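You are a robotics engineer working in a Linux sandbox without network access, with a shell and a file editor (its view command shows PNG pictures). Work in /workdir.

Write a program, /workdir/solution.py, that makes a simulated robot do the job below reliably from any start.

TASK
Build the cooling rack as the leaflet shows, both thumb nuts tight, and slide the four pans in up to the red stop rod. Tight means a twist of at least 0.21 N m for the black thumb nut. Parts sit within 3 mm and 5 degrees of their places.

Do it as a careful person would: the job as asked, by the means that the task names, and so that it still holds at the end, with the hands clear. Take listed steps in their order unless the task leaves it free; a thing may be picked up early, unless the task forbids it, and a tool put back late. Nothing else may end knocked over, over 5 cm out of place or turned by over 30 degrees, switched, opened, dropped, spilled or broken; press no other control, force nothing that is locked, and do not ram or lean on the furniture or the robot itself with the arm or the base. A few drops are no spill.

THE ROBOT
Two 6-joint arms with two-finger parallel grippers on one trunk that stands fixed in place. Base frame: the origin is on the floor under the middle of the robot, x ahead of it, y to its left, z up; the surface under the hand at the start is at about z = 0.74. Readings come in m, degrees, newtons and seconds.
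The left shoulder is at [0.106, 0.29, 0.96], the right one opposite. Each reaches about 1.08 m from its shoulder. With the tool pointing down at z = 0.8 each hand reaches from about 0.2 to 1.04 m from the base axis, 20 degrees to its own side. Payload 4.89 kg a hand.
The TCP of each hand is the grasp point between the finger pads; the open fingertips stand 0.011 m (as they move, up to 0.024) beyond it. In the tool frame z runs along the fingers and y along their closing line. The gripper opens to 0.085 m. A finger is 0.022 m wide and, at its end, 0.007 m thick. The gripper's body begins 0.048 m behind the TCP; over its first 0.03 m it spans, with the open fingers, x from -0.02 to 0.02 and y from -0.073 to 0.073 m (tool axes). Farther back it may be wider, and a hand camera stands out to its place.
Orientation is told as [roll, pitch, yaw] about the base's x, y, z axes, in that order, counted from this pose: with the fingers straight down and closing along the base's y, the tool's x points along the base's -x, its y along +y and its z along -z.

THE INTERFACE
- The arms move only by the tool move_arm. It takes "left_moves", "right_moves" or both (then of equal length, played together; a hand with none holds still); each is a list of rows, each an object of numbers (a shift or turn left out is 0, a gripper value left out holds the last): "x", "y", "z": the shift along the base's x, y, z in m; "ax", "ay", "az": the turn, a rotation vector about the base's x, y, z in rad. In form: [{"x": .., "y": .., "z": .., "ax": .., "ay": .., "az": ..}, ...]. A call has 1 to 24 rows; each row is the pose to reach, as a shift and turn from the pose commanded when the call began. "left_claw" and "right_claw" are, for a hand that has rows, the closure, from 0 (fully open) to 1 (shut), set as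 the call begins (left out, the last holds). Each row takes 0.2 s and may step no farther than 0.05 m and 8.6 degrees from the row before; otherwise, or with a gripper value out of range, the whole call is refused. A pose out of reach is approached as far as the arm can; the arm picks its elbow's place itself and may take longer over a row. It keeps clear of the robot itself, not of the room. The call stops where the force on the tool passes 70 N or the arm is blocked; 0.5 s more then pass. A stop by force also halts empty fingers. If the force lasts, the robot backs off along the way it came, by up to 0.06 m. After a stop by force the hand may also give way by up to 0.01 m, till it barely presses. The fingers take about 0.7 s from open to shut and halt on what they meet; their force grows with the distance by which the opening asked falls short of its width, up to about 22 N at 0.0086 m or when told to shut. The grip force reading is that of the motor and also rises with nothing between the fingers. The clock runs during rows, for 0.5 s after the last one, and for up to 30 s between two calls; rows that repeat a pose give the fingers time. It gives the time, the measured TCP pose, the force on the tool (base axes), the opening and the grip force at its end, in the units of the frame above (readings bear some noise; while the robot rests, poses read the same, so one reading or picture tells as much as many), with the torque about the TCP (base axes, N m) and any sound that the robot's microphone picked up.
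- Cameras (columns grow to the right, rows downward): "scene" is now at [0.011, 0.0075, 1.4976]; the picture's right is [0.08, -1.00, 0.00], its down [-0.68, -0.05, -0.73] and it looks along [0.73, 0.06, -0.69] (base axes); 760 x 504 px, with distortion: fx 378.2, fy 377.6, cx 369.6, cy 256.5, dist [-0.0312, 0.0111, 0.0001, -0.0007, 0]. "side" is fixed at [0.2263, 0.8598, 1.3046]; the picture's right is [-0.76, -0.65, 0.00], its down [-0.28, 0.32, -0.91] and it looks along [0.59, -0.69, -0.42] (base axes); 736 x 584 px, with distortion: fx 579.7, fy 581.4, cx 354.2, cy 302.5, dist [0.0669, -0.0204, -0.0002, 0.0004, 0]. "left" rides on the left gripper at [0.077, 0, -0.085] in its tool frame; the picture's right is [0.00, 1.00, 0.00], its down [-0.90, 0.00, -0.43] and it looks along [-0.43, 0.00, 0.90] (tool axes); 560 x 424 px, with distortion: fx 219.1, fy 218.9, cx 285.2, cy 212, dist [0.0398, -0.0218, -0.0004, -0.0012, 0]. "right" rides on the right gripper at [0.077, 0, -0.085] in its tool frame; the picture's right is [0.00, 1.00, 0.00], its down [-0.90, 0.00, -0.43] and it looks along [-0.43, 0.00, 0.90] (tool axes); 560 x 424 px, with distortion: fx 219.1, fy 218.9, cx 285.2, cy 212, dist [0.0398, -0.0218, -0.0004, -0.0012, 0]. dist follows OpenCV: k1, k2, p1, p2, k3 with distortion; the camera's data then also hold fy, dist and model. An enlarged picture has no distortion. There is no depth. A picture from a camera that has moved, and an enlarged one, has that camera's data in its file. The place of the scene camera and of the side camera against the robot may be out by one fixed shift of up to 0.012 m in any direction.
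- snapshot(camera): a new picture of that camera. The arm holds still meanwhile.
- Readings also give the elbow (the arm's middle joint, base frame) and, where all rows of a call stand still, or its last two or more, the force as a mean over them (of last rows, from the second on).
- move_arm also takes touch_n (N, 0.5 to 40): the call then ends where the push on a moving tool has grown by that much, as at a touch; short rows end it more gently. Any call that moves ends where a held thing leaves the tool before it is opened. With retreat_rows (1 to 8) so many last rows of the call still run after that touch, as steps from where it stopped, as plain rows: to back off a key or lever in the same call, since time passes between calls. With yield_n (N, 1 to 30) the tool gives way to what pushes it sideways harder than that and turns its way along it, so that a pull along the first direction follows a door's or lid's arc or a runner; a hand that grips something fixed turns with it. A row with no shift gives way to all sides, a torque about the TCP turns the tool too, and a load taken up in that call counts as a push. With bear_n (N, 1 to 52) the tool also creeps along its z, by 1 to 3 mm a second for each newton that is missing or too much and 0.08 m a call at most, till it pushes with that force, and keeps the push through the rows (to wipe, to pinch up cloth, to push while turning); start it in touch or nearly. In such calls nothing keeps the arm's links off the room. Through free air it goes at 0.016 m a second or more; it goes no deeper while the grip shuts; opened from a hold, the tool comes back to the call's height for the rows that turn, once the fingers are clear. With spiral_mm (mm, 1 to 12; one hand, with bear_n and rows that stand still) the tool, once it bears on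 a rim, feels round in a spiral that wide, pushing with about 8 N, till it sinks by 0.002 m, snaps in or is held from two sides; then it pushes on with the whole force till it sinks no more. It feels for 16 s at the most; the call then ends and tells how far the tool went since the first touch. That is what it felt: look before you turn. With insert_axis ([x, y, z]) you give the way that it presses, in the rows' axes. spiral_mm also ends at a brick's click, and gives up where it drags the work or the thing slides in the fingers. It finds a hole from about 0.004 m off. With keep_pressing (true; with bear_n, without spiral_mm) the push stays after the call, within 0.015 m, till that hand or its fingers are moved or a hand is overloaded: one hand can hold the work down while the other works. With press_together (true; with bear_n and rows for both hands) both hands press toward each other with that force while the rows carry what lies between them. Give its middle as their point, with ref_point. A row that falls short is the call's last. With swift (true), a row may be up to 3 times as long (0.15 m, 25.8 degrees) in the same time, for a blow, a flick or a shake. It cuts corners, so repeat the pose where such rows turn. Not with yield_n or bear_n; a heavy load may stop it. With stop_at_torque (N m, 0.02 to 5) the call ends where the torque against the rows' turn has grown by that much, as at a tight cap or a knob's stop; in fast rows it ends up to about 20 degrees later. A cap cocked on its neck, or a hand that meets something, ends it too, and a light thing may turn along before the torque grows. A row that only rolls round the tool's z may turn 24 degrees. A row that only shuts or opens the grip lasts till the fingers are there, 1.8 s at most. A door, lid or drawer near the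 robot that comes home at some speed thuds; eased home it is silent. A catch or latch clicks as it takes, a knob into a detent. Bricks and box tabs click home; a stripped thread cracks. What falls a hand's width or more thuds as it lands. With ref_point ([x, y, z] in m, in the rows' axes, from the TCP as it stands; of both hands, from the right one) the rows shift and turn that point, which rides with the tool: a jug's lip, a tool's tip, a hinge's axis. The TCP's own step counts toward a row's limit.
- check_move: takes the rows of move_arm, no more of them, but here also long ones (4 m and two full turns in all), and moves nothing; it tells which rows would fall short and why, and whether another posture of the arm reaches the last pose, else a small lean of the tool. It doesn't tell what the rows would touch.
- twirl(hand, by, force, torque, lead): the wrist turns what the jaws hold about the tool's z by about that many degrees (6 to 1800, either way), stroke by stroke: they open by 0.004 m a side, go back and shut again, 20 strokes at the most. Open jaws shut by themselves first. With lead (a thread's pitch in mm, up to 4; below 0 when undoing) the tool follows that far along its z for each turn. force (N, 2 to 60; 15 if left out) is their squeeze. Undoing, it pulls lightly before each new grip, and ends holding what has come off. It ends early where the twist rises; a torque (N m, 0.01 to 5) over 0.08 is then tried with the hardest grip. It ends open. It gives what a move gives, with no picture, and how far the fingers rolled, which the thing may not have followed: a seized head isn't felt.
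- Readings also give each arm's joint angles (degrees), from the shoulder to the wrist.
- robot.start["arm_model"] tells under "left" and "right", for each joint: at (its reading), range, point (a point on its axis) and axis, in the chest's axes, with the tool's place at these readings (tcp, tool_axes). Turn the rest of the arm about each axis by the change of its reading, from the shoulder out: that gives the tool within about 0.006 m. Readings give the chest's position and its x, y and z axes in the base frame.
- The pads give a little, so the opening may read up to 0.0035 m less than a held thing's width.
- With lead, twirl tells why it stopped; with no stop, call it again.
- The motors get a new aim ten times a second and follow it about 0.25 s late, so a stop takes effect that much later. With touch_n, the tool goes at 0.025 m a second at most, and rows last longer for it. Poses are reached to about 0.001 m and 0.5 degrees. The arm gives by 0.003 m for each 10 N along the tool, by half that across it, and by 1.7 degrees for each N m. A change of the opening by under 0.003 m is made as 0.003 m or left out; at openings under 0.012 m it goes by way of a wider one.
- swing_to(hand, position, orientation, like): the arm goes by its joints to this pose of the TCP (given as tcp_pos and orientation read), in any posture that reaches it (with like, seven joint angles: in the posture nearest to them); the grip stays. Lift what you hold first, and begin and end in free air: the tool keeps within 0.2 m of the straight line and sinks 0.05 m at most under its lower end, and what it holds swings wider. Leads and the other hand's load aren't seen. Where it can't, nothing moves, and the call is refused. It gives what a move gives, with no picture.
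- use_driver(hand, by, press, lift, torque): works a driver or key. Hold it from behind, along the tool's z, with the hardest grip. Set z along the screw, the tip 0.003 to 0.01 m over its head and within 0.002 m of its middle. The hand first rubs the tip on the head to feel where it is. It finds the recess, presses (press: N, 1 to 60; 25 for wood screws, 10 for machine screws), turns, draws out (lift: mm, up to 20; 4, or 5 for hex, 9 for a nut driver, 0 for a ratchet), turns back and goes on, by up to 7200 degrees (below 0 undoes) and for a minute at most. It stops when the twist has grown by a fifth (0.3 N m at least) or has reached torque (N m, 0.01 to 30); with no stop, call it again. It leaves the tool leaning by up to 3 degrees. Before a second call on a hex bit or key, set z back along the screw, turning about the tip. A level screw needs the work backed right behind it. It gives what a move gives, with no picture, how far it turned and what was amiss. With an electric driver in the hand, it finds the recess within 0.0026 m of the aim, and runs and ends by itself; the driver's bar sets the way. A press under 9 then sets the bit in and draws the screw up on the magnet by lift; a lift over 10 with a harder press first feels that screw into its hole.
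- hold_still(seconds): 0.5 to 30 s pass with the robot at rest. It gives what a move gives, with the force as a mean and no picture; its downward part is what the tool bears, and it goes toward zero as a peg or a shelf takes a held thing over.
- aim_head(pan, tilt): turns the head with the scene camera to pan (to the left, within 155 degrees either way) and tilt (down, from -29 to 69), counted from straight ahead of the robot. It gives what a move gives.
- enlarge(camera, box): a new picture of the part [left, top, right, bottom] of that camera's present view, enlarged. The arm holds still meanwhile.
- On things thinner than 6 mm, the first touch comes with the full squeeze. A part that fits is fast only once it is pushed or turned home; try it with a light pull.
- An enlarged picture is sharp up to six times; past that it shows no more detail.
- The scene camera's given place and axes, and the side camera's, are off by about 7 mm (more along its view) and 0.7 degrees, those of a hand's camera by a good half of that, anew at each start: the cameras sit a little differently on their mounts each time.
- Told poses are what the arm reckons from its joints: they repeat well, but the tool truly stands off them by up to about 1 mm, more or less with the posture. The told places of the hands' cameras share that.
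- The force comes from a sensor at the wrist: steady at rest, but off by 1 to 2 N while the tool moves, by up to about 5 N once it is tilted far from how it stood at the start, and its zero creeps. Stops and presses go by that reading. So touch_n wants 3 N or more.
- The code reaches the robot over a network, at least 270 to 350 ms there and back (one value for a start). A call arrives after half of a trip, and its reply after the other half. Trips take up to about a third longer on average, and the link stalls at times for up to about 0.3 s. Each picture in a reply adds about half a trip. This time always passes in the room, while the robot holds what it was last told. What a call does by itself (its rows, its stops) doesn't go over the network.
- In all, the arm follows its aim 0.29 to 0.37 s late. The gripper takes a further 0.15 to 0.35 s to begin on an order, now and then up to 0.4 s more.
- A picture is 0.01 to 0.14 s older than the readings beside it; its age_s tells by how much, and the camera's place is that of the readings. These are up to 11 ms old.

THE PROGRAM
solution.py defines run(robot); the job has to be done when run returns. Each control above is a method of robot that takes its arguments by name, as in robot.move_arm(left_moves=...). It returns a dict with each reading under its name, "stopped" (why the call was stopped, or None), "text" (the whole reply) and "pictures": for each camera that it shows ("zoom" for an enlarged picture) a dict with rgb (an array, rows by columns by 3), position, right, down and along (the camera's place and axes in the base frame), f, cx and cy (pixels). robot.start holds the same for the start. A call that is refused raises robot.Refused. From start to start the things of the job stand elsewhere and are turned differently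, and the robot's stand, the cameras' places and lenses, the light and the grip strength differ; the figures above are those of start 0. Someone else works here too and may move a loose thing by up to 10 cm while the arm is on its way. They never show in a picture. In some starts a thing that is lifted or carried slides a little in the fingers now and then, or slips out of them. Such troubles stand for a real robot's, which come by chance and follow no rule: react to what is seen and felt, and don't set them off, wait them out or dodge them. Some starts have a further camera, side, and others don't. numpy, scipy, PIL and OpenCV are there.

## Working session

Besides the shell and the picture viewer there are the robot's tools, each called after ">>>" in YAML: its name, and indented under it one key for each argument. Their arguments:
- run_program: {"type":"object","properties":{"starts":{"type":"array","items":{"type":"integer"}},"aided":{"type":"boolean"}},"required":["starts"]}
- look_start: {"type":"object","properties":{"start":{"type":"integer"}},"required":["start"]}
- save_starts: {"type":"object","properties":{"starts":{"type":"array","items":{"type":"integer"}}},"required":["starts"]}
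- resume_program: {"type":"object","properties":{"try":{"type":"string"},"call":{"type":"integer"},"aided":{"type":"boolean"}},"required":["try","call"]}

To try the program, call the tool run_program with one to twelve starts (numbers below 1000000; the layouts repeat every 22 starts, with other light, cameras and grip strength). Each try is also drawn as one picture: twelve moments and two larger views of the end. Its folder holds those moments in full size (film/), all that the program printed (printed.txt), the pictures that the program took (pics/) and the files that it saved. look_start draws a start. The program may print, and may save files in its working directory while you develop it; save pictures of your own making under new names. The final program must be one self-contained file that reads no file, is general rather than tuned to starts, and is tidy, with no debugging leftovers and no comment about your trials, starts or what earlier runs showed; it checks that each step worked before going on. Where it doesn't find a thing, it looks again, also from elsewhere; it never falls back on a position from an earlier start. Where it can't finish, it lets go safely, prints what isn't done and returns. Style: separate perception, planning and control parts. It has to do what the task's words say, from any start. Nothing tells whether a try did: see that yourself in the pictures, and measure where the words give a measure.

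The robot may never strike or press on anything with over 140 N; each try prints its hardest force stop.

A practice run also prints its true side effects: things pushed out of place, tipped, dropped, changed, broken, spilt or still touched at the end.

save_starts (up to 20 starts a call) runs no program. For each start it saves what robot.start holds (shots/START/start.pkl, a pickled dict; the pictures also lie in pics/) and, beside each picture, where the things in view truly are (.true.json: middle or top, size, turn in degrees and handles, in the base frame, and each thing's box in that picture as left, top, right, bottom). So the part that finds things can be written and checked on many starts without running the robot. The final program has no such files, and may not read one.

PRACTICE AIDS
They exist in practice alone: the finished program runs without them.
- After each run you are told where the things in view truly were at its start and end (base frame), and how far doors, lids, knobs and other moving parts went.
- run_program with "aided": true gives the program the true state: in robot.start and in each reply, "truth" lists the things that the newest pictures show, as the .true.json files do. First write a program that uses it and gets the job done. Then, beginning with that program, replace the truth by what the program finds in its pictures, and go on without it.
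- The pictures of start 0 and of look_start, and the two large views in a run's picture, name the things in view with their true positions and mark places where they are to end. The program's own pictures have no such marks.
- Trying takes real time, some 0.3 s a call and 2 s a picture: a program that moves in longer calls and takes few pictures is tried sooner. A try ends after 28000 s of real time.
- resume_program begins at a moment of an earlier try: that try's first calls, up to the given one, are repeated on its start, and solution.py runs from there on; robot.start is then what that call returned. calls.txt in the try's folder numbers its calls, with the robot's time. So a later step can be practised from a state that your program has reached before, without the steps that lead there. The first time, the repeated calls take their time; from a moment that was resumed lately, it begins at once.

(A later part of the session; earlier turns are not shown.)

```bash
cd /workdir && cat src/00*.py src/01*.py src/02*.py
```

```text
"""Builds the cooling rack of the leaflet and slides the four pans in."""
import contextlib
import copy
import itertools
import math
from collections import namedtuple
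from functools import cached_property, partial
from operator import itemgetter

import cv2
import numpy as np
from scipy import ndimage
from scipy.optimize import least_squares
from scipy.spatial.distance import cdist
from scipy.spatial.transform import Rotation

# ======================================================================================
# Geometry: poses are 4 x 4 matrices, lengths are in metres, angles in degrees
# ======================================================================================

X, Y, Z = np.eye(3)
TOOL_DOWN = np.diag([-1.0, 1.0, -1.0, 1.0])


def unit(v):
    v = np.asarray(v, float)
    return v / np.maximum(np.linalg.norm(v, axis=-1, keepdims=True), 1e-12)


def norm(v):
    return float(np.linalg.norm(v))


def dots(a, b):
    return np.sum(a * b, axis=-1)


def wrap(angle, period=360.0):
    return (angle + period / 2) % period - period / 2


def make_pose(rotation, position):
    pose = np.eye(4)
    pose[:3, :3], pose[:3, 3] = rotation, position
    return pose


def shift(x=0.0, y=0.0, z=0.0):
    return make_pose(np.eye(3), (x, y, z))


def turn(axis, angle):
    return make_pose(cv2.Rodrigues(unit(axis) * math.radians(angle))[0], 0.0)


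def flat_pose(x, y, z, yaw=0.0):
    return shift(x, y, z) @ turn(Z, yaw)


def inverse(pose):
    return make_pose(pose[:3, :3].T, -pose[:3, :3].T @ pose[:3, 3])


def apply(pose, points):
    return np.asarray(points, float) @ pose[:3, :3].T + pose[:3, 3]


def apply_each(poses, points):
    return points @ poses[:, :3, :3].transpose(0, 2, 1) + poses[:, None, :3, 3]


def place(pose):
    return pose[:3, 3].copy()


def bearing(v):
    return math.degrees(math.atan2(v[1], v[0]))


def yaw_of(pose):
    return bearing(pose[:, 0])


def tilt_of(pose):
    return math.degrees(math.acos(np.clip(pose[2, 2], -1, 1)))


def nudged(pose, step):
    """The pose shifted by step[:3] and turned about its origin by the rotation vector step[3:]."""
    rotation = cv2.Rodrigues(np.asarray(step[3:], float))[0]
    return make_pose(rotation @ pose[:3, :3], pose[:3, 3] + step[:3])


def difference(start, goal):
    """The step for which nudged(start, step) is the goal."""
    rotation = Rotation.from_matrix(goal[:3, :3] @ start[:3, :3].T).as_rotvec()
    return np.concatenate([goal[:3, 3] - start[:3, 3], rotation])


def gap(a, b):
    """Distance and angle between two poses."""
    step = difference(a, b)
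    return norm(step[:3]), math.degrees(norm(step[3:]))


def close(a, b, distance, angle):
    return bool(np.all(np.less(gap(a, b), (distance, angle))))


def between(start, goal, step_m, step_deg):
    """Evenly spaced poses from just after the start up to the goal."""
    step = difference(start, goal)
    count = max(1, math.ceil(max(norm(step[:3]) / step_m, math.degrees(norm(step[3:])) / step_deg)))
    return [nudged(start, step * (k + 1) / count) for k in range(count)]


def tool_pose(position, heading=0.0, lean=0.0, roll=0.0):
    """Fingers point down, swung up by lean toward the heading; at roll 0 the camera trails them."""
    return shift(*position) @ turn(Z, heading) @ turn(Y, -lean) @ turn(Z, roll) @ TOOL_DOWN
# ======================================================================================
# Models, part 1: the kit's parts and their places in the rack
# ======================================================================================

def spokes(count):
    angles = np.arange(count) * 2 * math.pi / count
    return np.column_stack([np.cos(angles), np.sin(angles), np.zeros(count)])


def box_corners(box):
    return np.array(list(itertools.product(*np.transpose(box))))


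def extent(shape, *poses):
    """The corners of a shape's bounds at each of the poses."""
    return np.vstack([apply(pose, box_corners(shape.bounds)) for pose in poses])


def box_distance(box, points):
    """Distance of points from a box (low and high corner); below zero inside it."""
    outside = np.array([np.maximum(box[0, k] - points[..., k], points[..., k] - box[1, k]) for k in range(3)])
    return np.sqrt(np.sum(np.maximum(outside, 0) ** 2, axis=0)) + np.minimum(outside.max(axis=0), 0)


class Shape:
    """Edges and hulls to look for in a picture, blocks that hide what lies behind them, solids to keep clear of."""

    def __init__(self, spacing=0.004):
        self.spacing = spacing
        self.points, self.tangents = np.zeros((0, 3)), np.zeros((0, 3))
        self.blocks, self.solids, self.hulls, self.posts = [], [], [], []

    def _add(self, points, tangents):
        self.points = np.vstack([self.points, points])
        self.tangents = np.vstack([self.tangents, np.broadcast_to(tangents, points.shape)])
        return self

    def _spread(self, length):
        count = max(1, round(length / self.spacing))
        return (np.arange(count)[:, None] + 0.5) / count

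    def line(self, a, b):
        a, b = np.array(a, float), np.array(b, float)
        return self._add(a + self._spread(norm(b - a)) * (b - a), unit(b - a))

    def loop(self, corners, z):
        for a, b in zip(corners, np.roll(corners, 1, axis=0)):
            self.line((*a, z), (*b, z))
        return self

    def circle(self, x, y, z, radius, count=20):
        return self._add((x, y, z) + radius * spokes(count), np.cross(Z, spokes(count)))

    def solid(self, xs, ys, zs):
        self.solids.append(np.sort([xs, ys, zs], axis=1).T)
        self.hulls.append(box_corners(self.solids[-1]))
        return self

    def block(self, xs, ys, zs):
        self.blocks.append(self.solid(xs, ys, zs).solids[-1])
        return self

    def box(self, xs, ys, zs, lower_edges=True):
        corners = [(xs[0], ys[0]), (xs[1], ys[0]), (xs[1], ys[1]), (xs[0], ys[1])]
        self.loop(corners, zs[1])
        if lower_edges:
            self.loop(corners, zs[0])
        for corner in corners:
            self.line((*corner, zs[0]), (*corner, zs[1]))
        return self.block(xs, ys, zs)

    def drum(self, x, y, zs, radius):
        """An upright cylinder, of which no edges are looked for."""
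        angles = np.radians((10, 27, 45, 63, 80) if radius > 0.01 else (45,))
        for dx, dy in 0.99 * radius * np.column_stack([np.cos(angles), np.sin(angles)]):
            self.blocks.append(np.array([(x - dx, y - dy, zs[0]), (x + dx, y + dy, zs[1])]))
        self.solids.append(np.array([(x - radius, y - radius, zs[0]), (x + radius, y + radius, zs[1])]))
        self.hulls.append(np.vstack([(x, y, z) + radius * spokes(12) for z in zs]))
        return self

    def post(self, x, y, zs, radius):
        """An upright cylinder, of which the two flanks show."""
        self.posts.append(((x, y, zs[0]) + self._spread(zs[1] - zs[0]) * (zs[1] - zs[0]) * Z, radius))
        return self.drum(x, y, zs, radius)

    def include(self, other, pose):
        """Adds another shape, which stands upright and square in this one's axes."""
        self.posts += [(apply(pose, axis), radius) for axis, radius in other.posts]
        self.blocks += [np.sort(apply(pose, box), axis=0) for box in other.blocks]
        self.solids += [np.sort(apply(pose, box), axis=0) for box in other.solids]
        self.hulls += [apply(pose, hull) for hull in other.hulls]
        return self._add(apply(pose, other.points), other.tangents @ pose[:3, :3].T)

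    @cached_property
    def bounds(self):
        corners = np.vstack(self.solids)
        return np.array([corners.min(axis=0), corners.max(axis=0)])

    @property
    def middle(self):
        return self.bounds.mean(axis=0)

    @cached_property
    def skin(self):
        """Points spread thinly over the solids."""
        points = np.vstack([list(itertools.product(*(np.linspace(a, b, 2 + int((b - a) / 0.02)) for a, b in box.T)))
                            for box in self.solids])
        return points[np.unique(np.floor(points / 0.008), axis=0, return_index=True)[1]]

    def edges(self, eye):
        """Points and directions of all edges, as seen from an eye in the shape's own axes."""
        points, tangents = [self.points], [self.tangents]
        for axis, radius in self.posts:
            aside = radius * unit(np.cross(Z, eye - axis[0]))
            points += [axis + aside, axis - aside]
            tangents.append(np.tile(Z, (2 * len(axis), 1)))
        return np.vstack(points), np.vstack(tangents)

    def hides(self, pose, eye, points):
        """Which of the points this shape, standing at the pose, hides from the eye."""
        back = inverse(pose)
        points = np.ascontiguousarray(apply(back, points).T)
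        rays = apply(back, eye)[:, None] - points
        rays = 1 / np.where(np.abs(rays) < 1e-9, 1e-9, rays)

        def pierced(box):
            a, b = (box[0, :, None] + 1e-4 - points) * rays, (box[1, :, None] - 1e-4 - points) * rays
            enter, leave = np.minimum(a, b).max(axis=0), np.maximum(a, b).min(axis=0)
            return (enter < leave) & (leave > 0) & (enter < 1)

        hidden = pierced(self.bounds)
        return np.any([pierced(box) for box in self.blocks], axis=0) if hidden.any() else hidden

    def distance(self, pose, points, reach):
        """How far the points are from the solids; beyond `reach` it is only a lower bound."""
        points = apply(inverse(pose), points)
        distances = box_distance(self.bounds, points)
        near = distances < reach
        if near.any():
            distances[near] = np.min([box_distance(box, points[near]) for box in self.solids], axis=0)
        return distances


TABLE_HEIGHT = 0.74
BASE_HEIGHT, HOLDER_HEIGHT = 0.020, 0.022
PEG_LENGTH, PEG_RADIUS = 0.015, 0.0045
FRAME_TOP, STUD_TOP = 0.185, 0.205
LEDGE_TOPS = [0.030 + 0.038 * level for level in range(4)]
ROD_TOP, ROD_RADIUS = 0.168, 0.00587
BAR_PLATE, BAR_TOP = 0.008, 0.028
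NUT_HEIGHT, NUT_RADIUS = 0.014, 0.01413
THREAD_LENGTH, THREAD_PITCH = 0.007, 0.0012
PAN_HEIGHT = 0.020
LEAFLET_HALF, LEAFLET_TOP = 0.213, np.array([0.151, 0.0, 0.264])


def rounded_corners(half_x, half_y, radius):
    signs = [(1, 1), (-1, 1), (-1, -1), (1, -1)]
    return [(sx * (half_x - radius) + radius * math.cos(angle), sy * (half_y - radius) + radius * math.sin(angle))
            for k, (sx, sy) in enumerate(signs) for angle in (k + np.arange(4) / 3) * math.pi / 2]


def base_shape():
    """Origin in the middle of the top face; the rod's hole lies toward +x."""
    shape = Shape().box((-0.082, 0.082), (-0.125, 0.125), (-BASE_HEIGHT, 0), lower_edges=False)
    for x, y in [(-0.06, 0.1), (-0.06, -0.1), (0.04, 0.1), (0.04, -0.1), (0.063, 0.0)]:
        shape.circle(x, y, 0, 0.005)
    return shape


def frame_shape():
    """Origin under the foot plate, midway between the pegs; the ledges point toward -y."""
    shape = Shape().box((-0.065, 0.065), (-0.022, 0.012), (0, 0.004))
    shape.box((-0.0548, 0.0548), (-0.0058, 0.0058), (0.1733, FRAME_TOP)).post(0, 0, (FRAME_TOP, STUD_TOP), 0.0028)
    for x in (-0.05, 0.05):
        shape.block((x - 0.0049, x + 0.0049), (-0.0049, 0.0049), (0.004, 0.1733))
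        shape.drum(x, 0, (-PEG_LENGTH, 0), PEG_RADIUS)
        for dx, dy in itertools.product((-0.0049, 0.0049), repeat=2):
            shape.line((x + dx, dy, 0.004), (x + dx, dy, 0.1733))
    for z in LEDGE_TOPS:
        shape.box((-0.065, 0.065), (-0.0242, -0.0025), (z - 0.0025, z))
        shape.box((-0.045, 0.045), (-0.005, -0.0025), (z, z + 0.012), lower_edges=False)
    return shape


def rod_shape():
    """Origin under the collar."""
    shape = Shape().post(0, 0, (0.004, ROD_TOP), ROD_RADIUS)
    shape.circle(0, 0, 0.004, 0.013, 40).circle(0, 0, ROD_TOP, ROD_RADIUS, 32)
    return shape.drum(0, 0, (0, 0.004), 0.013).drum(0, 0, (-PEG_LENGTH, 0), PEG_RADIUS)


def bar_shape():
    """Origin in the middle of the underside; the bar runs along y."""
    shape = Shape().box((-0.014, 0.014), (-0.116, 0.116), (0, BAR_PLATE))
    shape.block((-0.008, 0.008), (-0.045, 0.045), (BAR_PLATE, BAR_TOP))
    return shape.circle(0, 0.1, BAR_PLATE, 0.0037).circle(0, -0.1, BAR_PLATE, 0.0037)


def nut_shape():
    """Origin in the middle of the boss on its underside."""
    shape = Shape(0.0015).post(0, 0, (0.003, NUT_HEIGHT), NUT_RADIUS).drum(0, 0, (0, 0.003), 0.007)
    for z, radius, count in ((NUT_HEIGHT, NUT_RADIUS, 48), (NUT_HEIGHT, 0.0033, 24),
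                             (0.003, NUT_RADIUS, 48), (0, 0.007, 32), (0, 0.0033, 24)):
        shape.circle(0, 0, z, radius, count)
    return shape


def pan_shape():
    """Origin in the middle of the underside; the long sides run along y."""
    shape = Shape().loop(rounded_corners(0.065, 0.092, 0.020), PAN_HEIGHT)
    shape.loop(rounded_corners(0.059, 0.086, 0.016), PAN_HEIGHT).loop(rounded_corners(0.051, 0.078, 0.012), 0.0018)
    for side in (-1, 1):
        shape.block((side * 0.059, side * 0.062), (-0.084, 0.084), (0, PAN_HEIGHT))
        shape.block((-0.057, 0.057), (side * 0.086, side * 0.089), (0, PAN_HEIGHT))
        shape.solid((side * 0.059, side * 0.065), (-0.08, 0.08), (0.017, PAN_HEIGHT))
        shape.solid((-0.053, 0.053), (side * 0.086, side * 0.092), (0.017, PAN_HEIGHT))
    return shape.block((-0.057, 0.057), (-0.084, 0.084), (0, 0.0018))


def holder_shape():
    """Origin in the middle of the top face; the rod's end lies toward -x."""
    return Shape().box((-0.11, 0.11), (-0.055, 0.055), (-HOLDER_HEIGHT, 0), lower_edges=False)


def leaflet_shape():
    """Origin in the middle of the lower edge; the sheet leans back toward +x."""
    shape, aside = Shape(0.01), LEAFLET_HALF * Y
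    corners = [aside, -aside, LEAFLET_TOP - aside, LEAFLET_TOP + aside]
    for a, b in zip(corners, np.roll(corners, 1, axis=0)):
        shape.line(a, b)
    depth, _, height = LEAFLET_TOP
    for k in range(12):
        shape.solid((depth * k / 12, depth), (-LEAFLET_HALF, LEAFLET_HALF), (0, height * (k + 1) / 12))
    return shape.block((depth * 0.95, depth), (0.01 - LEAFLET_HALF, LEAFLET_HALF - 0.01), (0, height * 0.9))


SHAPES = {"base": base_shape(), "frame": frame_shape(), "rod": rod_shape(), "bar": bar_shape(), "nut": nut_shape(),
          "pan": pan_shape(), "holder": holder_shape(), "leaflet": leaflet_shape()}

# The bodies of the nut and the bar look alike both ways up, but one face is plain and the other bears a boss or a
# handle. `flip` swaps the faces; in a picture, the plain one is smoother than `roughest`.
PlainFace = namedtuple("PlainFace", "flip normal points roughest")
PLAIN_FACES = {
    "nut": PlainFace(shift(z=NUT_HEIGHT + 0.003) @ turn(Y, 180), Z,
                     np.vstack([radius * spokes(36) for radius in np.linspace(0.0055, 0.0105, 11)]) + NUT_HEIGHT * Z,
                     0.3),
    "bar": PlainFace(shift(z=BAR_PLATE) @ turn(Y, 180), -Z,
                     np.array([(x, y, 0) for x in np.linspace(-0.011, 0.011, 23) for y in np.linspace(-0.06, 0.06, 31)]),
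                     0.045)}

Seat = namedtuple("Seat", "name kind colour pose")

# The leaflet's steps in their order; the poses are in the base's axes.
SEATS = [Seat("left side frame", "frame", "dark", shift(-0.01, 0.1)),
         Seat("right side frame", "frame", "dark", shift(-0.01, -0.1) @ turn(Z, 180)),
         Seat("stop rod", "rod", "red", shift(0.063)),
         Seat("top bar", "bar", "wood", shift(-0.01, 0, FRAME_TOP)),
         Seat("right thumb nut", "nut", "dark", shift(-0.01, -0.1, FRAME_TOP + BAR_PLATE)),
         Seat("left thumb nut", "nut", "dark", shift(-0.01, 0.1, FRAME_TOP + BAR_PLATE)),
         Seat("lower black pan", "pan", "dark", shift(-0.0088, 0, LEDGE_TOPS[0])),
         Seat("lower silver pan", "pan", "pale", shift(-0.0088, 0, LEDGE_TOPS[1])),
         Seat("upper black pan", "pan", "dark", shift(-0.0088, 0, LEDGE_TOPS[2])),
         Seat("upper silver pan", "pan", "pale", shift(-0.0088, 0, LEDGE_TOPS[3]))]

HOLDER_SLOTS = {"frame": [shift(0.035, -0.03), shift(0.035, 0.03)], "rod": [shift(-0.085, -0.005)]}
IN_HAND = "in hand"


class Thing:
    """Something on the table. Its pose is None while it is not known; `hints` are then poses worth a look.

    A part's `carrier` is the holder or the base, in which it then has a `slot`, or IN_HAND, or None if it is loose.
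    """

    def __init__(self, kind, colour):
        self.kind, self.colour, self.shape = kind, colour, SHAPES[kind]
        self.pose, self.seen, self.hints = None, False, []
        self.carrier, self.slot = None, None

    @property
    def middle(self):
        return apply(self.pose, self.shape.middle)


class World:
    """All that is known about the table and the things on it."""

    def __init__(self):
        self.table_z, self.table_outline = TABLE_HEIGHT, None
        self.base, self.holder, self.leaflet = Thing("base", "blue"), Thing("holder", "wood"), Thing("leaflet", "pale")
        self.parts = [Thing(seat.kind, seat.colour) for seat in SEATS]
        self.things = [self.leaflet, self.base, self.holder, *self.parts]
        for kind, slots in HOLDER_SLOTS.items():
            for part, slot in zip((part for part in self.parts if part.kind == kind), slots):
                part.carrier, part.slot = self.holder, slot

    def riders(self, carrier):
        return [part for part in self.parts if part.carrier is carrier]

    def spare_parts(self, seat):
        """The parts that would suit the seat and are not in the rack yet."""
        return [part for part in self.parts
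                if part.carrier is not self.base and (part.kind, part.colour) == (seat.kind, seat.colour)]

    def obstacles(self, *left_out):
        return [(thing.shape, thing.pose) for thing in self.things if thing.pose is not None and thing not in left_out]

    def surroundings(self, thing):
        return self.obstacles(thing, *self.riders(thing))

    def whole_shape(self, thing):
        """A thing and all that stands on it, as one shape."""
        shape = Shape().include(thing.shape, np.eye(4))
        for part in self.riders(thing):
            shape.include(part.shape, part.slot)
        return shape

    def put(self, thing, pose, seen=True):
        thing.pose, thing.seen = pose, seen and pose is not None
        for part in self.riders(thing):
            self.put(part, None if pose is None else pose @ part.slot, seen)

    def lose(self, part, *hints):
        part.carrier, part.hints = None, list(hints)
        self.put(part, None)

    def ground(self, points, left_out):
        """The height of the table, or of the low things on it, under each point."""
        heights = np.full(len(points), self.table_z)
        for shape, pose in self.obstacles(left_out):
            flat = apply(inverse(pose), points)[:, :2]
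            for low, high in shape.solids:
                if tilt_of(pose) < 10 and pose[2, 3] + high[2] < self.table_z + 0.035:
                    over = np.all((flat > low[:2]) & (flat < high[:2]), axis=1)
                    heights[over] = np.maximum(heights[over], pose[2, 3] + high[2])
        return heights

    def play_round(self, part, pose):
        """How far the part would be, at the pose, from the table and from everything else; below zero inside them."""
        points = apply(pose, part.shape.edges(X)[0])
        lowest = min(apply(pose, hull)[:, 2].min() for hull in part.shape.hulls)
        return min([lowest - self.table_z] + [shape.distance(at, points, 0.03).min() for shape, at in self.obstacles(part)])

    def from_edge(self, point):
        """How far a point lies inside the table's outline."""
        return cv2.pointPolygonTest(self.table_outline, (float(point[0]), float(point[1])), True)
# ======================================================================================
# Models, part 2: the robot's hands and arms
# ======================================================================================

HANDS = ("left", "right")
SIDE = {"left": 1, "right": -1}
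OTHER = {"left": "right", "right": "left"}
WIDEST_OPENING = 0.085
CAMERA_PLACE = np.array([0.077, 0.0, -0.085])


def tip_reach(opening):
    """How far the fingertips stand beyond the TCP; the fingers swing on links of 57 mm."""
    return 0.024 - 0.057 + math.sqrt(0.057 ** 2 - (opening / 2 - 0.006) ** 2)


def hand_balls(opening):
    """Balls (x, y, z, radius) that fill the hand, in the tool's axes."""
    pad, tip = opening / 2, tip_reach(opening)
    finger = [(x, pad + out, tip - back, radius)
              for xs, out, back, radius in [((-0.0075, 0, 0.0075), 0.0035, 0.0035, 0.004),
                                            ((-0.006, 0.006), 0.004, 0.012, 0.005),
                                            ((-0.005, 0.005), 0.007, 0.022, 0.007),
                                            ((-0.003, 0.003), 0.011, 0.036, 0.011),
                                            ((0,), 0.019, 0.052, 0.017)] for x in xs]
    finger += [(0, pad / 2 + 0.038, -0.053, 0.018), (0, 0.053, -0.078, 0.02), (0, 0.02, -0.07, 0.024)]
    body = [(0, 0, z, 0.042) for z in (-0.115, -0.15, -0.19, -0.23, -0.26)]
    camera = [(0.082, 0, -0.096, 0.021), (0.053, 0, -0.11, 0.014), (-0.046, 0, -0.105, 0.02)]
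    return np.array(finger + [(x, -y, z, radius) for x, y, z, radius in finger] + body + camera)


def hand_screen(opening):
    """The hand as something that blocks a camera's view, in the tool's axes."""
    pad, tip = opening / 2, tip_reach(opening)
    shape = Shape().block((-0.021, 0.021), (-0.075, 0.075), (-0.08, -0.04)).block((-0.044, 0.044), (-0.044, 0.044), (-0.3, -0.075))
    for side in (-1, 1):
        for half, inner, outer, back, front in ((0.0125, -0.001, 0.01, 0.02, -0.002), (0.015, -0.001, 0.024, 0.045, 0.015),
                                                (0.021, 0.002, 0.05, 0.07, 0.035)):
            shape.block((-half, half), (side * (pad + inner), side * (pad + outer)), (tip - back, tip - front))
    return shape


Posture = namedtuple("Posture", "ease spin links")


class Arm:
    """One arm with its elbow up: a pan joint, three parallel hinges, a wrist bend and the tool's spin."""

    LINK_RADIUS = 0.055

    def __init__(self, hand, start):
        model = start["arm_model"][hand]
        pan, shoulder, _, elbow, wrist, knuckle, _ = np.array(model["point"])
        hinge, spin_axis = np.array(model["axis"])[[1, 6]]
        to_tcp = model["tcp"] - knuckle
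        self.root = pan + start["chest position"]
        self.upper, self.fore = norm(np.cross(elbow - shoulder, hinge)), norm(np.cross(wrist - elbow, hinge))
        self.aside = float((knuckle - pan) @ hinge)
        self.knuckle, self.tool = norm(np.cross(to_tcp, spin_axis)), abs(float(to_tcp @ spin_axis))
        self.limits = np.array(model["range"])

    def posture(self, poses):
        """For an array of tool poses: degrees to spare at the tightest joint, the spin, and balls along the links."""
        pointing, back = poses[:, :3, 2], -poses[:, :3, 0]
        flange = poses[:, :3, 3] - self.tool * pointing - self.root
        pan = np.arctan2(flange[:, 1], flange[:, 0]) - np.arcsin(
            np.clip(self.aside / np.linalg.norm(flange[:, :2], axis=1), -1, 1))
        ahead = np.column_stack([np.cos(pan), np.sin(pan), np.zeros(len(pan))])
        hinge = np.cross(Z, ahead)
        bend_axis = unit(np.cross(pointing, hinge))
        knuckle = flange - self.knuckle * bend_axis
        out, up = dots(knuckle, ahead), knuckle[:, 2]
        fold = np.arccos(np.clip((out ** 2 + up ** 2 - self.upper ** 2 - self.fore ** 2)
                                 / (2 * self.upper * self.fore), -1, 1))
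        lift = np.arctan2(out, up) - np.arctan2(self.fore * np.sin(fold), self.upper + self.fore * np.cos(fold))
        nod = lift + fold + np.arctan2(bend_axis[:, 2], dots(bend_axis, ahead))
        bend = np.arccos(np.clip(dots(pointing, hinge), -1, 1))
        spin = np.arctan2(dots(np.cross(bend_axis, back), pointing), dots(bend_axis, back))
        joints, limits = np.degrees([pan, lift, fold, nod, bend, spin]).T, self.limits[[0, 1, 3, 4, 5, 6]]
        ease = np.minimum(joints - limits[:, 0], limits[:, 1] - joints).min(axis=1)
        ease = np.minimum(ease, joints[:, 4] - 10)
        elbow = self.upper * (np.sin(lift)[:, None] * ahead + np.cos(lift)[:, None] * Z)
        wrist = knuckle - self.aside * hinge
        links = [knuckle, (knuckle + wrist) / 2, elbow + self.aside * hinge,
                 *(wrist + share * (elbow - wrist) for share in np.linspace(0, 1, 6))]
        return Posture(ease, joints[:, 5], np.stack(links, axis=1) + self.root)

    def balls(self, poses, links, opening):
        """Centres (for each pose) and radii of balls that fill the hand and the arm."""
        hand = hand_balls(opening)
        return (np.concatenate([apply_each(poses, hand[:, :3]), links], axis=1),
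                np.concatenate([hand[:, 3], np.full(links.shape[1], self.LINK_RADIUS)]))
```

```bash
cd /workdir && cat src/03*.py
```

```text
# ======================================================================================
# Perception, part 1: fitting a model's edges to pictures
# ======================================================================================

def camera_pose(picture):
    axes = np.column_stack([picture["right"], picture["down"], picture["along"]])
    return make_pose(Rotation.from_matrix(axes).as_matrix(), picture["position"])


class View:
    """A picture without distortion, with the told pose of its camera and the mounts' corrections."""

    def __init__(self, camera, picture, mounts):
        self.camera, self.mounts, self.screens = camera, mounts, []
        self.told = camera_pose(picture)
        self.focal = np.array([picture["f"], picture.get("fy", picture["f"])], float)
        self.centre = np.array([picture["cx"], picture["cy"]], float)
        self.rgb = np.ascontiguousarray(picture["rgb"])
        if picture.get("dist") is not None:
            matrix = np.array([[self.focal[0], 0, self.centre[0]], [0, self.focal[1], self.centre[1]], [0, 0, 1]])
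            self.rgb = cv2.undistort(self.rgb, matrix, np.asarray(picture["dist"], float))
        self.rgb = self.rgb.astype(np.float32)
        self.size = np.array(self.rgb.shape[1::-1])

    @property
    def pose(self):
        return self.told @ self.mounts[self.camera]

    @cached_property
    def grain(self):
        """The usual change from pixel to pixel where the picture shows no edge."""
        change = ndimage.gaussian_filter1d(cv2.blur(self.rgb, (1, 5))[::5], 1.0, axis=1, order=1)
        return float(np.median(np.linalg.norm(change, axis=2)))

    def project(self, points):
        local = apply(inverse(self.pose), points)
        return self.centre + self.focal * local[..., :2] / np.maximum(local[..., 2:], 1e-4)

    def shows(self, pixels, border=3):
        return np.all((pixels >= border) & (pixels <= self.size - 1 - border), axis=-1)

    def sees(self, points, screens):
        """Which of the points are in the picture and not hidden by the hands or the screens (shapes with poses)."""
        seen = self.shows(self.project(points))
        for shape, pose in [*screens, *self.screens]:
            seen[seen] = ~shape.hides(pose, place(self.pose), points[seen])
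        return seen

    def colours(self, pixels):
        """The colours at a two-dimensional array of pixel places."""
        return cv2.remap(self.rgb, pixels.astype(np.float32), None, cv2.INTER_LINEAR, borderMode=cv2.BORDER_REPLICATE)

    def on_level(self, pixels, z):
        """Where the rays through the pixels meet the height z."""
        flat = (np.asarray(pixels, float) - self.centre) / self.focal
        rays = np.concatenate([flat, np.ones_like(flat[..., :1])], axis=-1) @ self.pose[:3, :3].T
        return place(self.pose) + rays * (z - self.pose[2, 3]) / rays[..., 2:]


def lever(pivot, origin):
    """Turns a small step about the pivot into the same motion, told as a step about the origin."""
    matrix = np.eye(6)
    matrix[:3, 3:] = np.cross(np.eye(3), np.asarray(origin) - pivot).T
    return matrix


def freedom(pose, shifts, turns, about=None):
    """Columns of likely steps of a pose: shifts and turns along the axes of `about` (or its own)."""
    about = pose if about is None else about
    axes = np.kron(np.eye(2), about[:3, :3])
    return lever(place(about), place(pose)) @ axes @ np.diag([*shifts, *np.radians(turns)])


class EdgeScan:
    """How strongly a view changes across each visible edge of a shape, up to `reach` to either side."""

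    def __init__(self, view, shape, pose, reach, screens=()):
        eye = place(view.pose)
        points, tangents = shape.edges(apply(inverse(pose), eye))
        points, tangents = apply(pose, points), tangents @ pose[:3, :3].T
        seen = view.sees(points, [(shape, pose), *screens]) & (np.abs(dots(unit(points - eye), tangents)) < 0.97)
        self.view, self.points, self.count = view, points[seen], int(seen.sum())
        if self.count:
            self._scan(tangents[seen], place(pose), reach)

    def _scan(self, tangents, origin, reach):
        view, points = self.view, self.points
        self.pixels = view.project(points)
        along = unit(view.project(points + 1e-4 * tangents) - self.pixels)
        self.across = along[:, ::-1] * (1, -1)
        pull = np.column_stack([np.sum((view.project(points + 1e-5 * axis) - self.pixels) * self.across, axis=1)
                                for axis in (X, Y, Z)]) / 1e-5
        self.slopes = np.hstack([pull, np.cross(points - origin, pull)])
        self.scale = float(np.median(np.linalg.norm(pull, axis=1)))
        self.half = int(np.clip(reach * self.scale, 4, 150)) + 2
        offsets = np.arange(-self.half, self.half + 1)
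        line = self.pixels[:, None] + offsets[None, :, None] * self.across[:, None]
        stride = float(np.clip(0.0006 * self.scale, 0.7, 1.5))
        profile = np.mean([view.colours(line + k * stride * along[:, None]) for k in range(-2, 3)], axis=0)
        change = np.linalg.norm(ndimage.gaussian_filter1d(profile, 1.0, axis=1, order=1, mode="nearest"), axis=2)
        faint = np.maximum(1.5 + 0.02 * profile.mean(axis=2), 2.7 * view.grain)
        self.change, self.strength = change, change ** 2 / (change ** 2 + faint ** 2)

    def support(self, steps, blur):
        """For each trial step of the pose, the mean edge strength found under the shape's edges."""
        width = max(0.7, blur * self.scale)
        table = ndimage.maximum_filter1d(self.strength, 2 * int(width / 2) + 1, axis=1)
        table = ndimage.gaussian_filter1d(table, width, axis=1, mode="nearest")
        table[:, [0, -1]] = table.mean()
        rows = np.arange(0, self.count, 1 + self.count // 400)
        columns = np.clip(np.rint(steps @ self.slopes[rows].T).astype(int) + self.half, 0, 2 * self.half)
        return table[rows, columns].mean(axis=1)

    def nearest(self, window):
        """For each edge, the offset in pixels of the picture's edge next to it, and that edge's strength."""
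        change, rows = self.change, np.arange(self.count)
        peaks = (change[:, 1:-1] >= change[:, :-2]) & (change[:, 1:-1] > change[:, 2:])
        closeness = np.exp(-0.5 * (np.arange(1 - self.half, self.half) / max(1.5, window * self.scale)) ** 2)
        best = np.argmax(peaks * closeness * self.strength[:, 1:-1] * change[:, 1:-1] ** 0.3, axis=1)
        before, peak, after = (change[rows, best + k] for k in range(3))
        fraction = np.clip(0.5 * (after - before) / np.maximum(2 * peak - before - after, 1e-6), -0.5, 0.5)
        return best + 1 + fraction - self.half, self.strength[rows, best + 1] * peaks[rows, best]

    def equations(self, window):
        """Normal equations for the step that lays the shape's edges on the picture's."""
        offsets, strength = self.nearest(window)
        weights = strength ** 2 / (1 + (offsets / max(0.8, 0.5 * window * self.scale)) ** 2) ** 2
        weights *= min(1.0, 150 / self.count)
        return (self.slopes.T * weights) @ self.slopes, (self.slopes.T * weights) @ offsets

    def matched(self):
        """How many of the edges have an edge of the picture right on them."""
        offsets, strength = self.nearest(0.0006)
        return int(np.sum((np.abs(offsets) < max(1.0, 0.0006 * self.scale)) & (strength > 0.4)))


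# A measured pose, the share of the model's edges that bear it out, and how many were in view.
Fit = namedtuple("Fit", "pose share count")
FEWEST_EDGES = 8


def search_pose(view, shape, pose, spread, screens):
    """The best pose within the spread, by a narrowing random search."""
    moves = spread[:3].T[:, None] + np.cross(spread[3:].T[:, None], box_corners(shape.bounds) @ pose[:3, :3].T)
    extent = float(np.sqrt(np.sum(moves ** 2, axis=(0, 2)).max()))
    scan = EdgeScan(view, shape, pose, 2.5 * extent, screens)
    if scan.count < FEWEST_EDGES:
        return pose
    random = np.random.default_rng(0)
    trials, blur = random.normal(size=(1500, 6)), extent / 4
    sizes = np.sqrt(np.mean(np.sum(moves ** 2, axis=2), axis=1))
    while True:
        score = scan.support(trials @ spread.T, blur)
        best = trials[np.argsort(0.002 * np.sum(trials ** 2, axis=1) - score)[:60]]
        if blur < 0.0004:
            return nudged(pose, spread @ best[0])
        trials = np.vstack([best, np.repeat(best, 15, axis=0)
                            + random.normal(size=(900, 6)) * np.minimum(0.5, blur / (sizes + 1e-9))])
        blur *= 0.7


def settle_pose(view, shape, pose, guess, spread, screens):
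    """Least-squares fit, begun at the pose and drawn toward the guess where the picture leaves it open."""
    state = np.linalg.lstsq(spread, difference(guess, pose), rcond=None)[0]
    for window in (0.002, 0.0015, 0.001, 0.001, 0.0007, 0.0005, 0.0005):
        scan = EdgeScan(view, shape, pose, 2 * window, screens)
        if scan.count < FEWEST_EDGES:
            return Fit(pose, 0.0, scan.count)
        stiffness, pull = scan.equations(window)
        state += np.linalg.solve(np.eye(6) + spread.T @ stiffness @ spread, spread.T @ pull - state)
        pose = nudged(guess, spread @ state)
    return Fit(pose, scan.matched() / scan.count, scan.count)


def fit_pose(view, shape, guess, spread, screens=()):
    """Where a shape stands, given a guess and the spread of the guess's error."""
    seeds = [guess, search_pose(view, shape, guess, spread, screens)]
    near, far = (settle_pose(view, shape, search_pose(view, shape, seed, spread / 4, screens), guess, spread, screens)
                 for seed in seeds)
    return far if far.share > near.share else near


def fit_likeliest(view, shape, guesses, screens):
    """The fit from the first of the guesses (pose and spread), unless a later one is clearly better."""
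    best = None
    for guess, spread in guesses:
        fit = fit_pose(view, shape, guess, spread, screens)
        if best is None or fit.share > best.share + 0.05:
            best = fit
        if best.share > 0.92:
            break
    return best


def fit_in_hand(view, shape, tool, grip, screens):
    """Where a held shape is: as it was gripped, or slid down and swung round between the pads."""
    pads = tool @ shift(z=0.012)
    down = unit(tool[2, 1] * tool[:3, 1] - Z)
    slid = [shift(*drop * down) @ pads @ turn(Y, swing) @ inverse(pads) @ tool @ grip
            for swing in (0, -7, 7, -14, 14, -22, 22, -32, 32) for drop in (0, 0.005, 0.01, 0.016)]
    guesses = [(pose, freedom(pose, (0.0035, 0.0006, 0.0035), (0.6, 2.5, 0.6), pads)) for pose in slid]
    return fit_likeliest(view, shape, guesses, screens)


def wrong_way_up(view, kind, pose, screens):
    """Whether the view shows a nut's or bar's plain face where the pose has the other one, or the reverse."""
    if kind not in PLAIN_FACES:
        return False
    face, eye = PLAIN_FACES[kind], place(view.pose)
    facing = unit(eye - place(pose)) @ pose[:3, :3] @ face.normal
    points = apply(pose if facing > 0 else pose @ face.flip, face.points)
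    seen = view.sees(points, screens)
    if abs(facing) < 0.45 or seen.mean() < 0.8:
        return False
    per_mm = 0.001 * view.focal[0] / norm(points[0] - eye)
    logs = np.log(cv2.GaussianBlur(view.rgb.mean(axis=2), (0, 0), max(1.0, 0.4 * per_mm)) + 4)
    columns, rows = np.rint(view.project(points[seen])).astype(int).T
    roughness = np.percentile(np.hypot(*np.gradient(logs))[rows, columns], 88) * per_mm
    return (roughness < face.roughest) != (facing > 0)


# A shape with a guess of its pose and the spread of that guess. Each of its sightings is the told pose of a
# camera and the shape's pose in that camera's axes.
Landmark = namedtuple("Landmark", "shape guess spread sightings")


def best_mount(landmarks, doubt_m, doubt_deg):
    """The correction of a camera's told pose with which its sightings agree best with each other and the guesses.

    Also gives the landmarks' poses and how far, in metres, the sightings still disagree.
    """
    scales = np.repeat([doubt_m, math.radians(doubt_deg)], 3)
    seen = []
    for index, landmark in enumerate(landmarks):
        corners = box_corners(landmark.shape.bounds)
        seen += [(index, corners, told, unit(apply(pose, corners))) for told, pose in landmark.sightings]

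    def unpack(state):
        mount, *steps = state.reshape(-1, 6)
        return nudged(np.eye(4), scales * mount), [nudged(landmark.guess, landmark.spread @ step)
                                                   for landmark, step in zip(landmarks, steps)]

    def misses(state):
        mount, poses = unpack(state)
        return np.ravel([np.cross(apply(inverse(told @ mount) @ poses[index], corners), rays)
                         for index, corners, told, rays in seen])

    best = least_squares(lambda state: np.concatenate([misses(state) / 0.0003, state]),
                         np.zeros(6 + 6 * len(landmarks)), loss="soft_l1", f_scale=2).x
    return (*unpack(best), float(np.sqrt(np.mean(misses(best) ** 2))))
```

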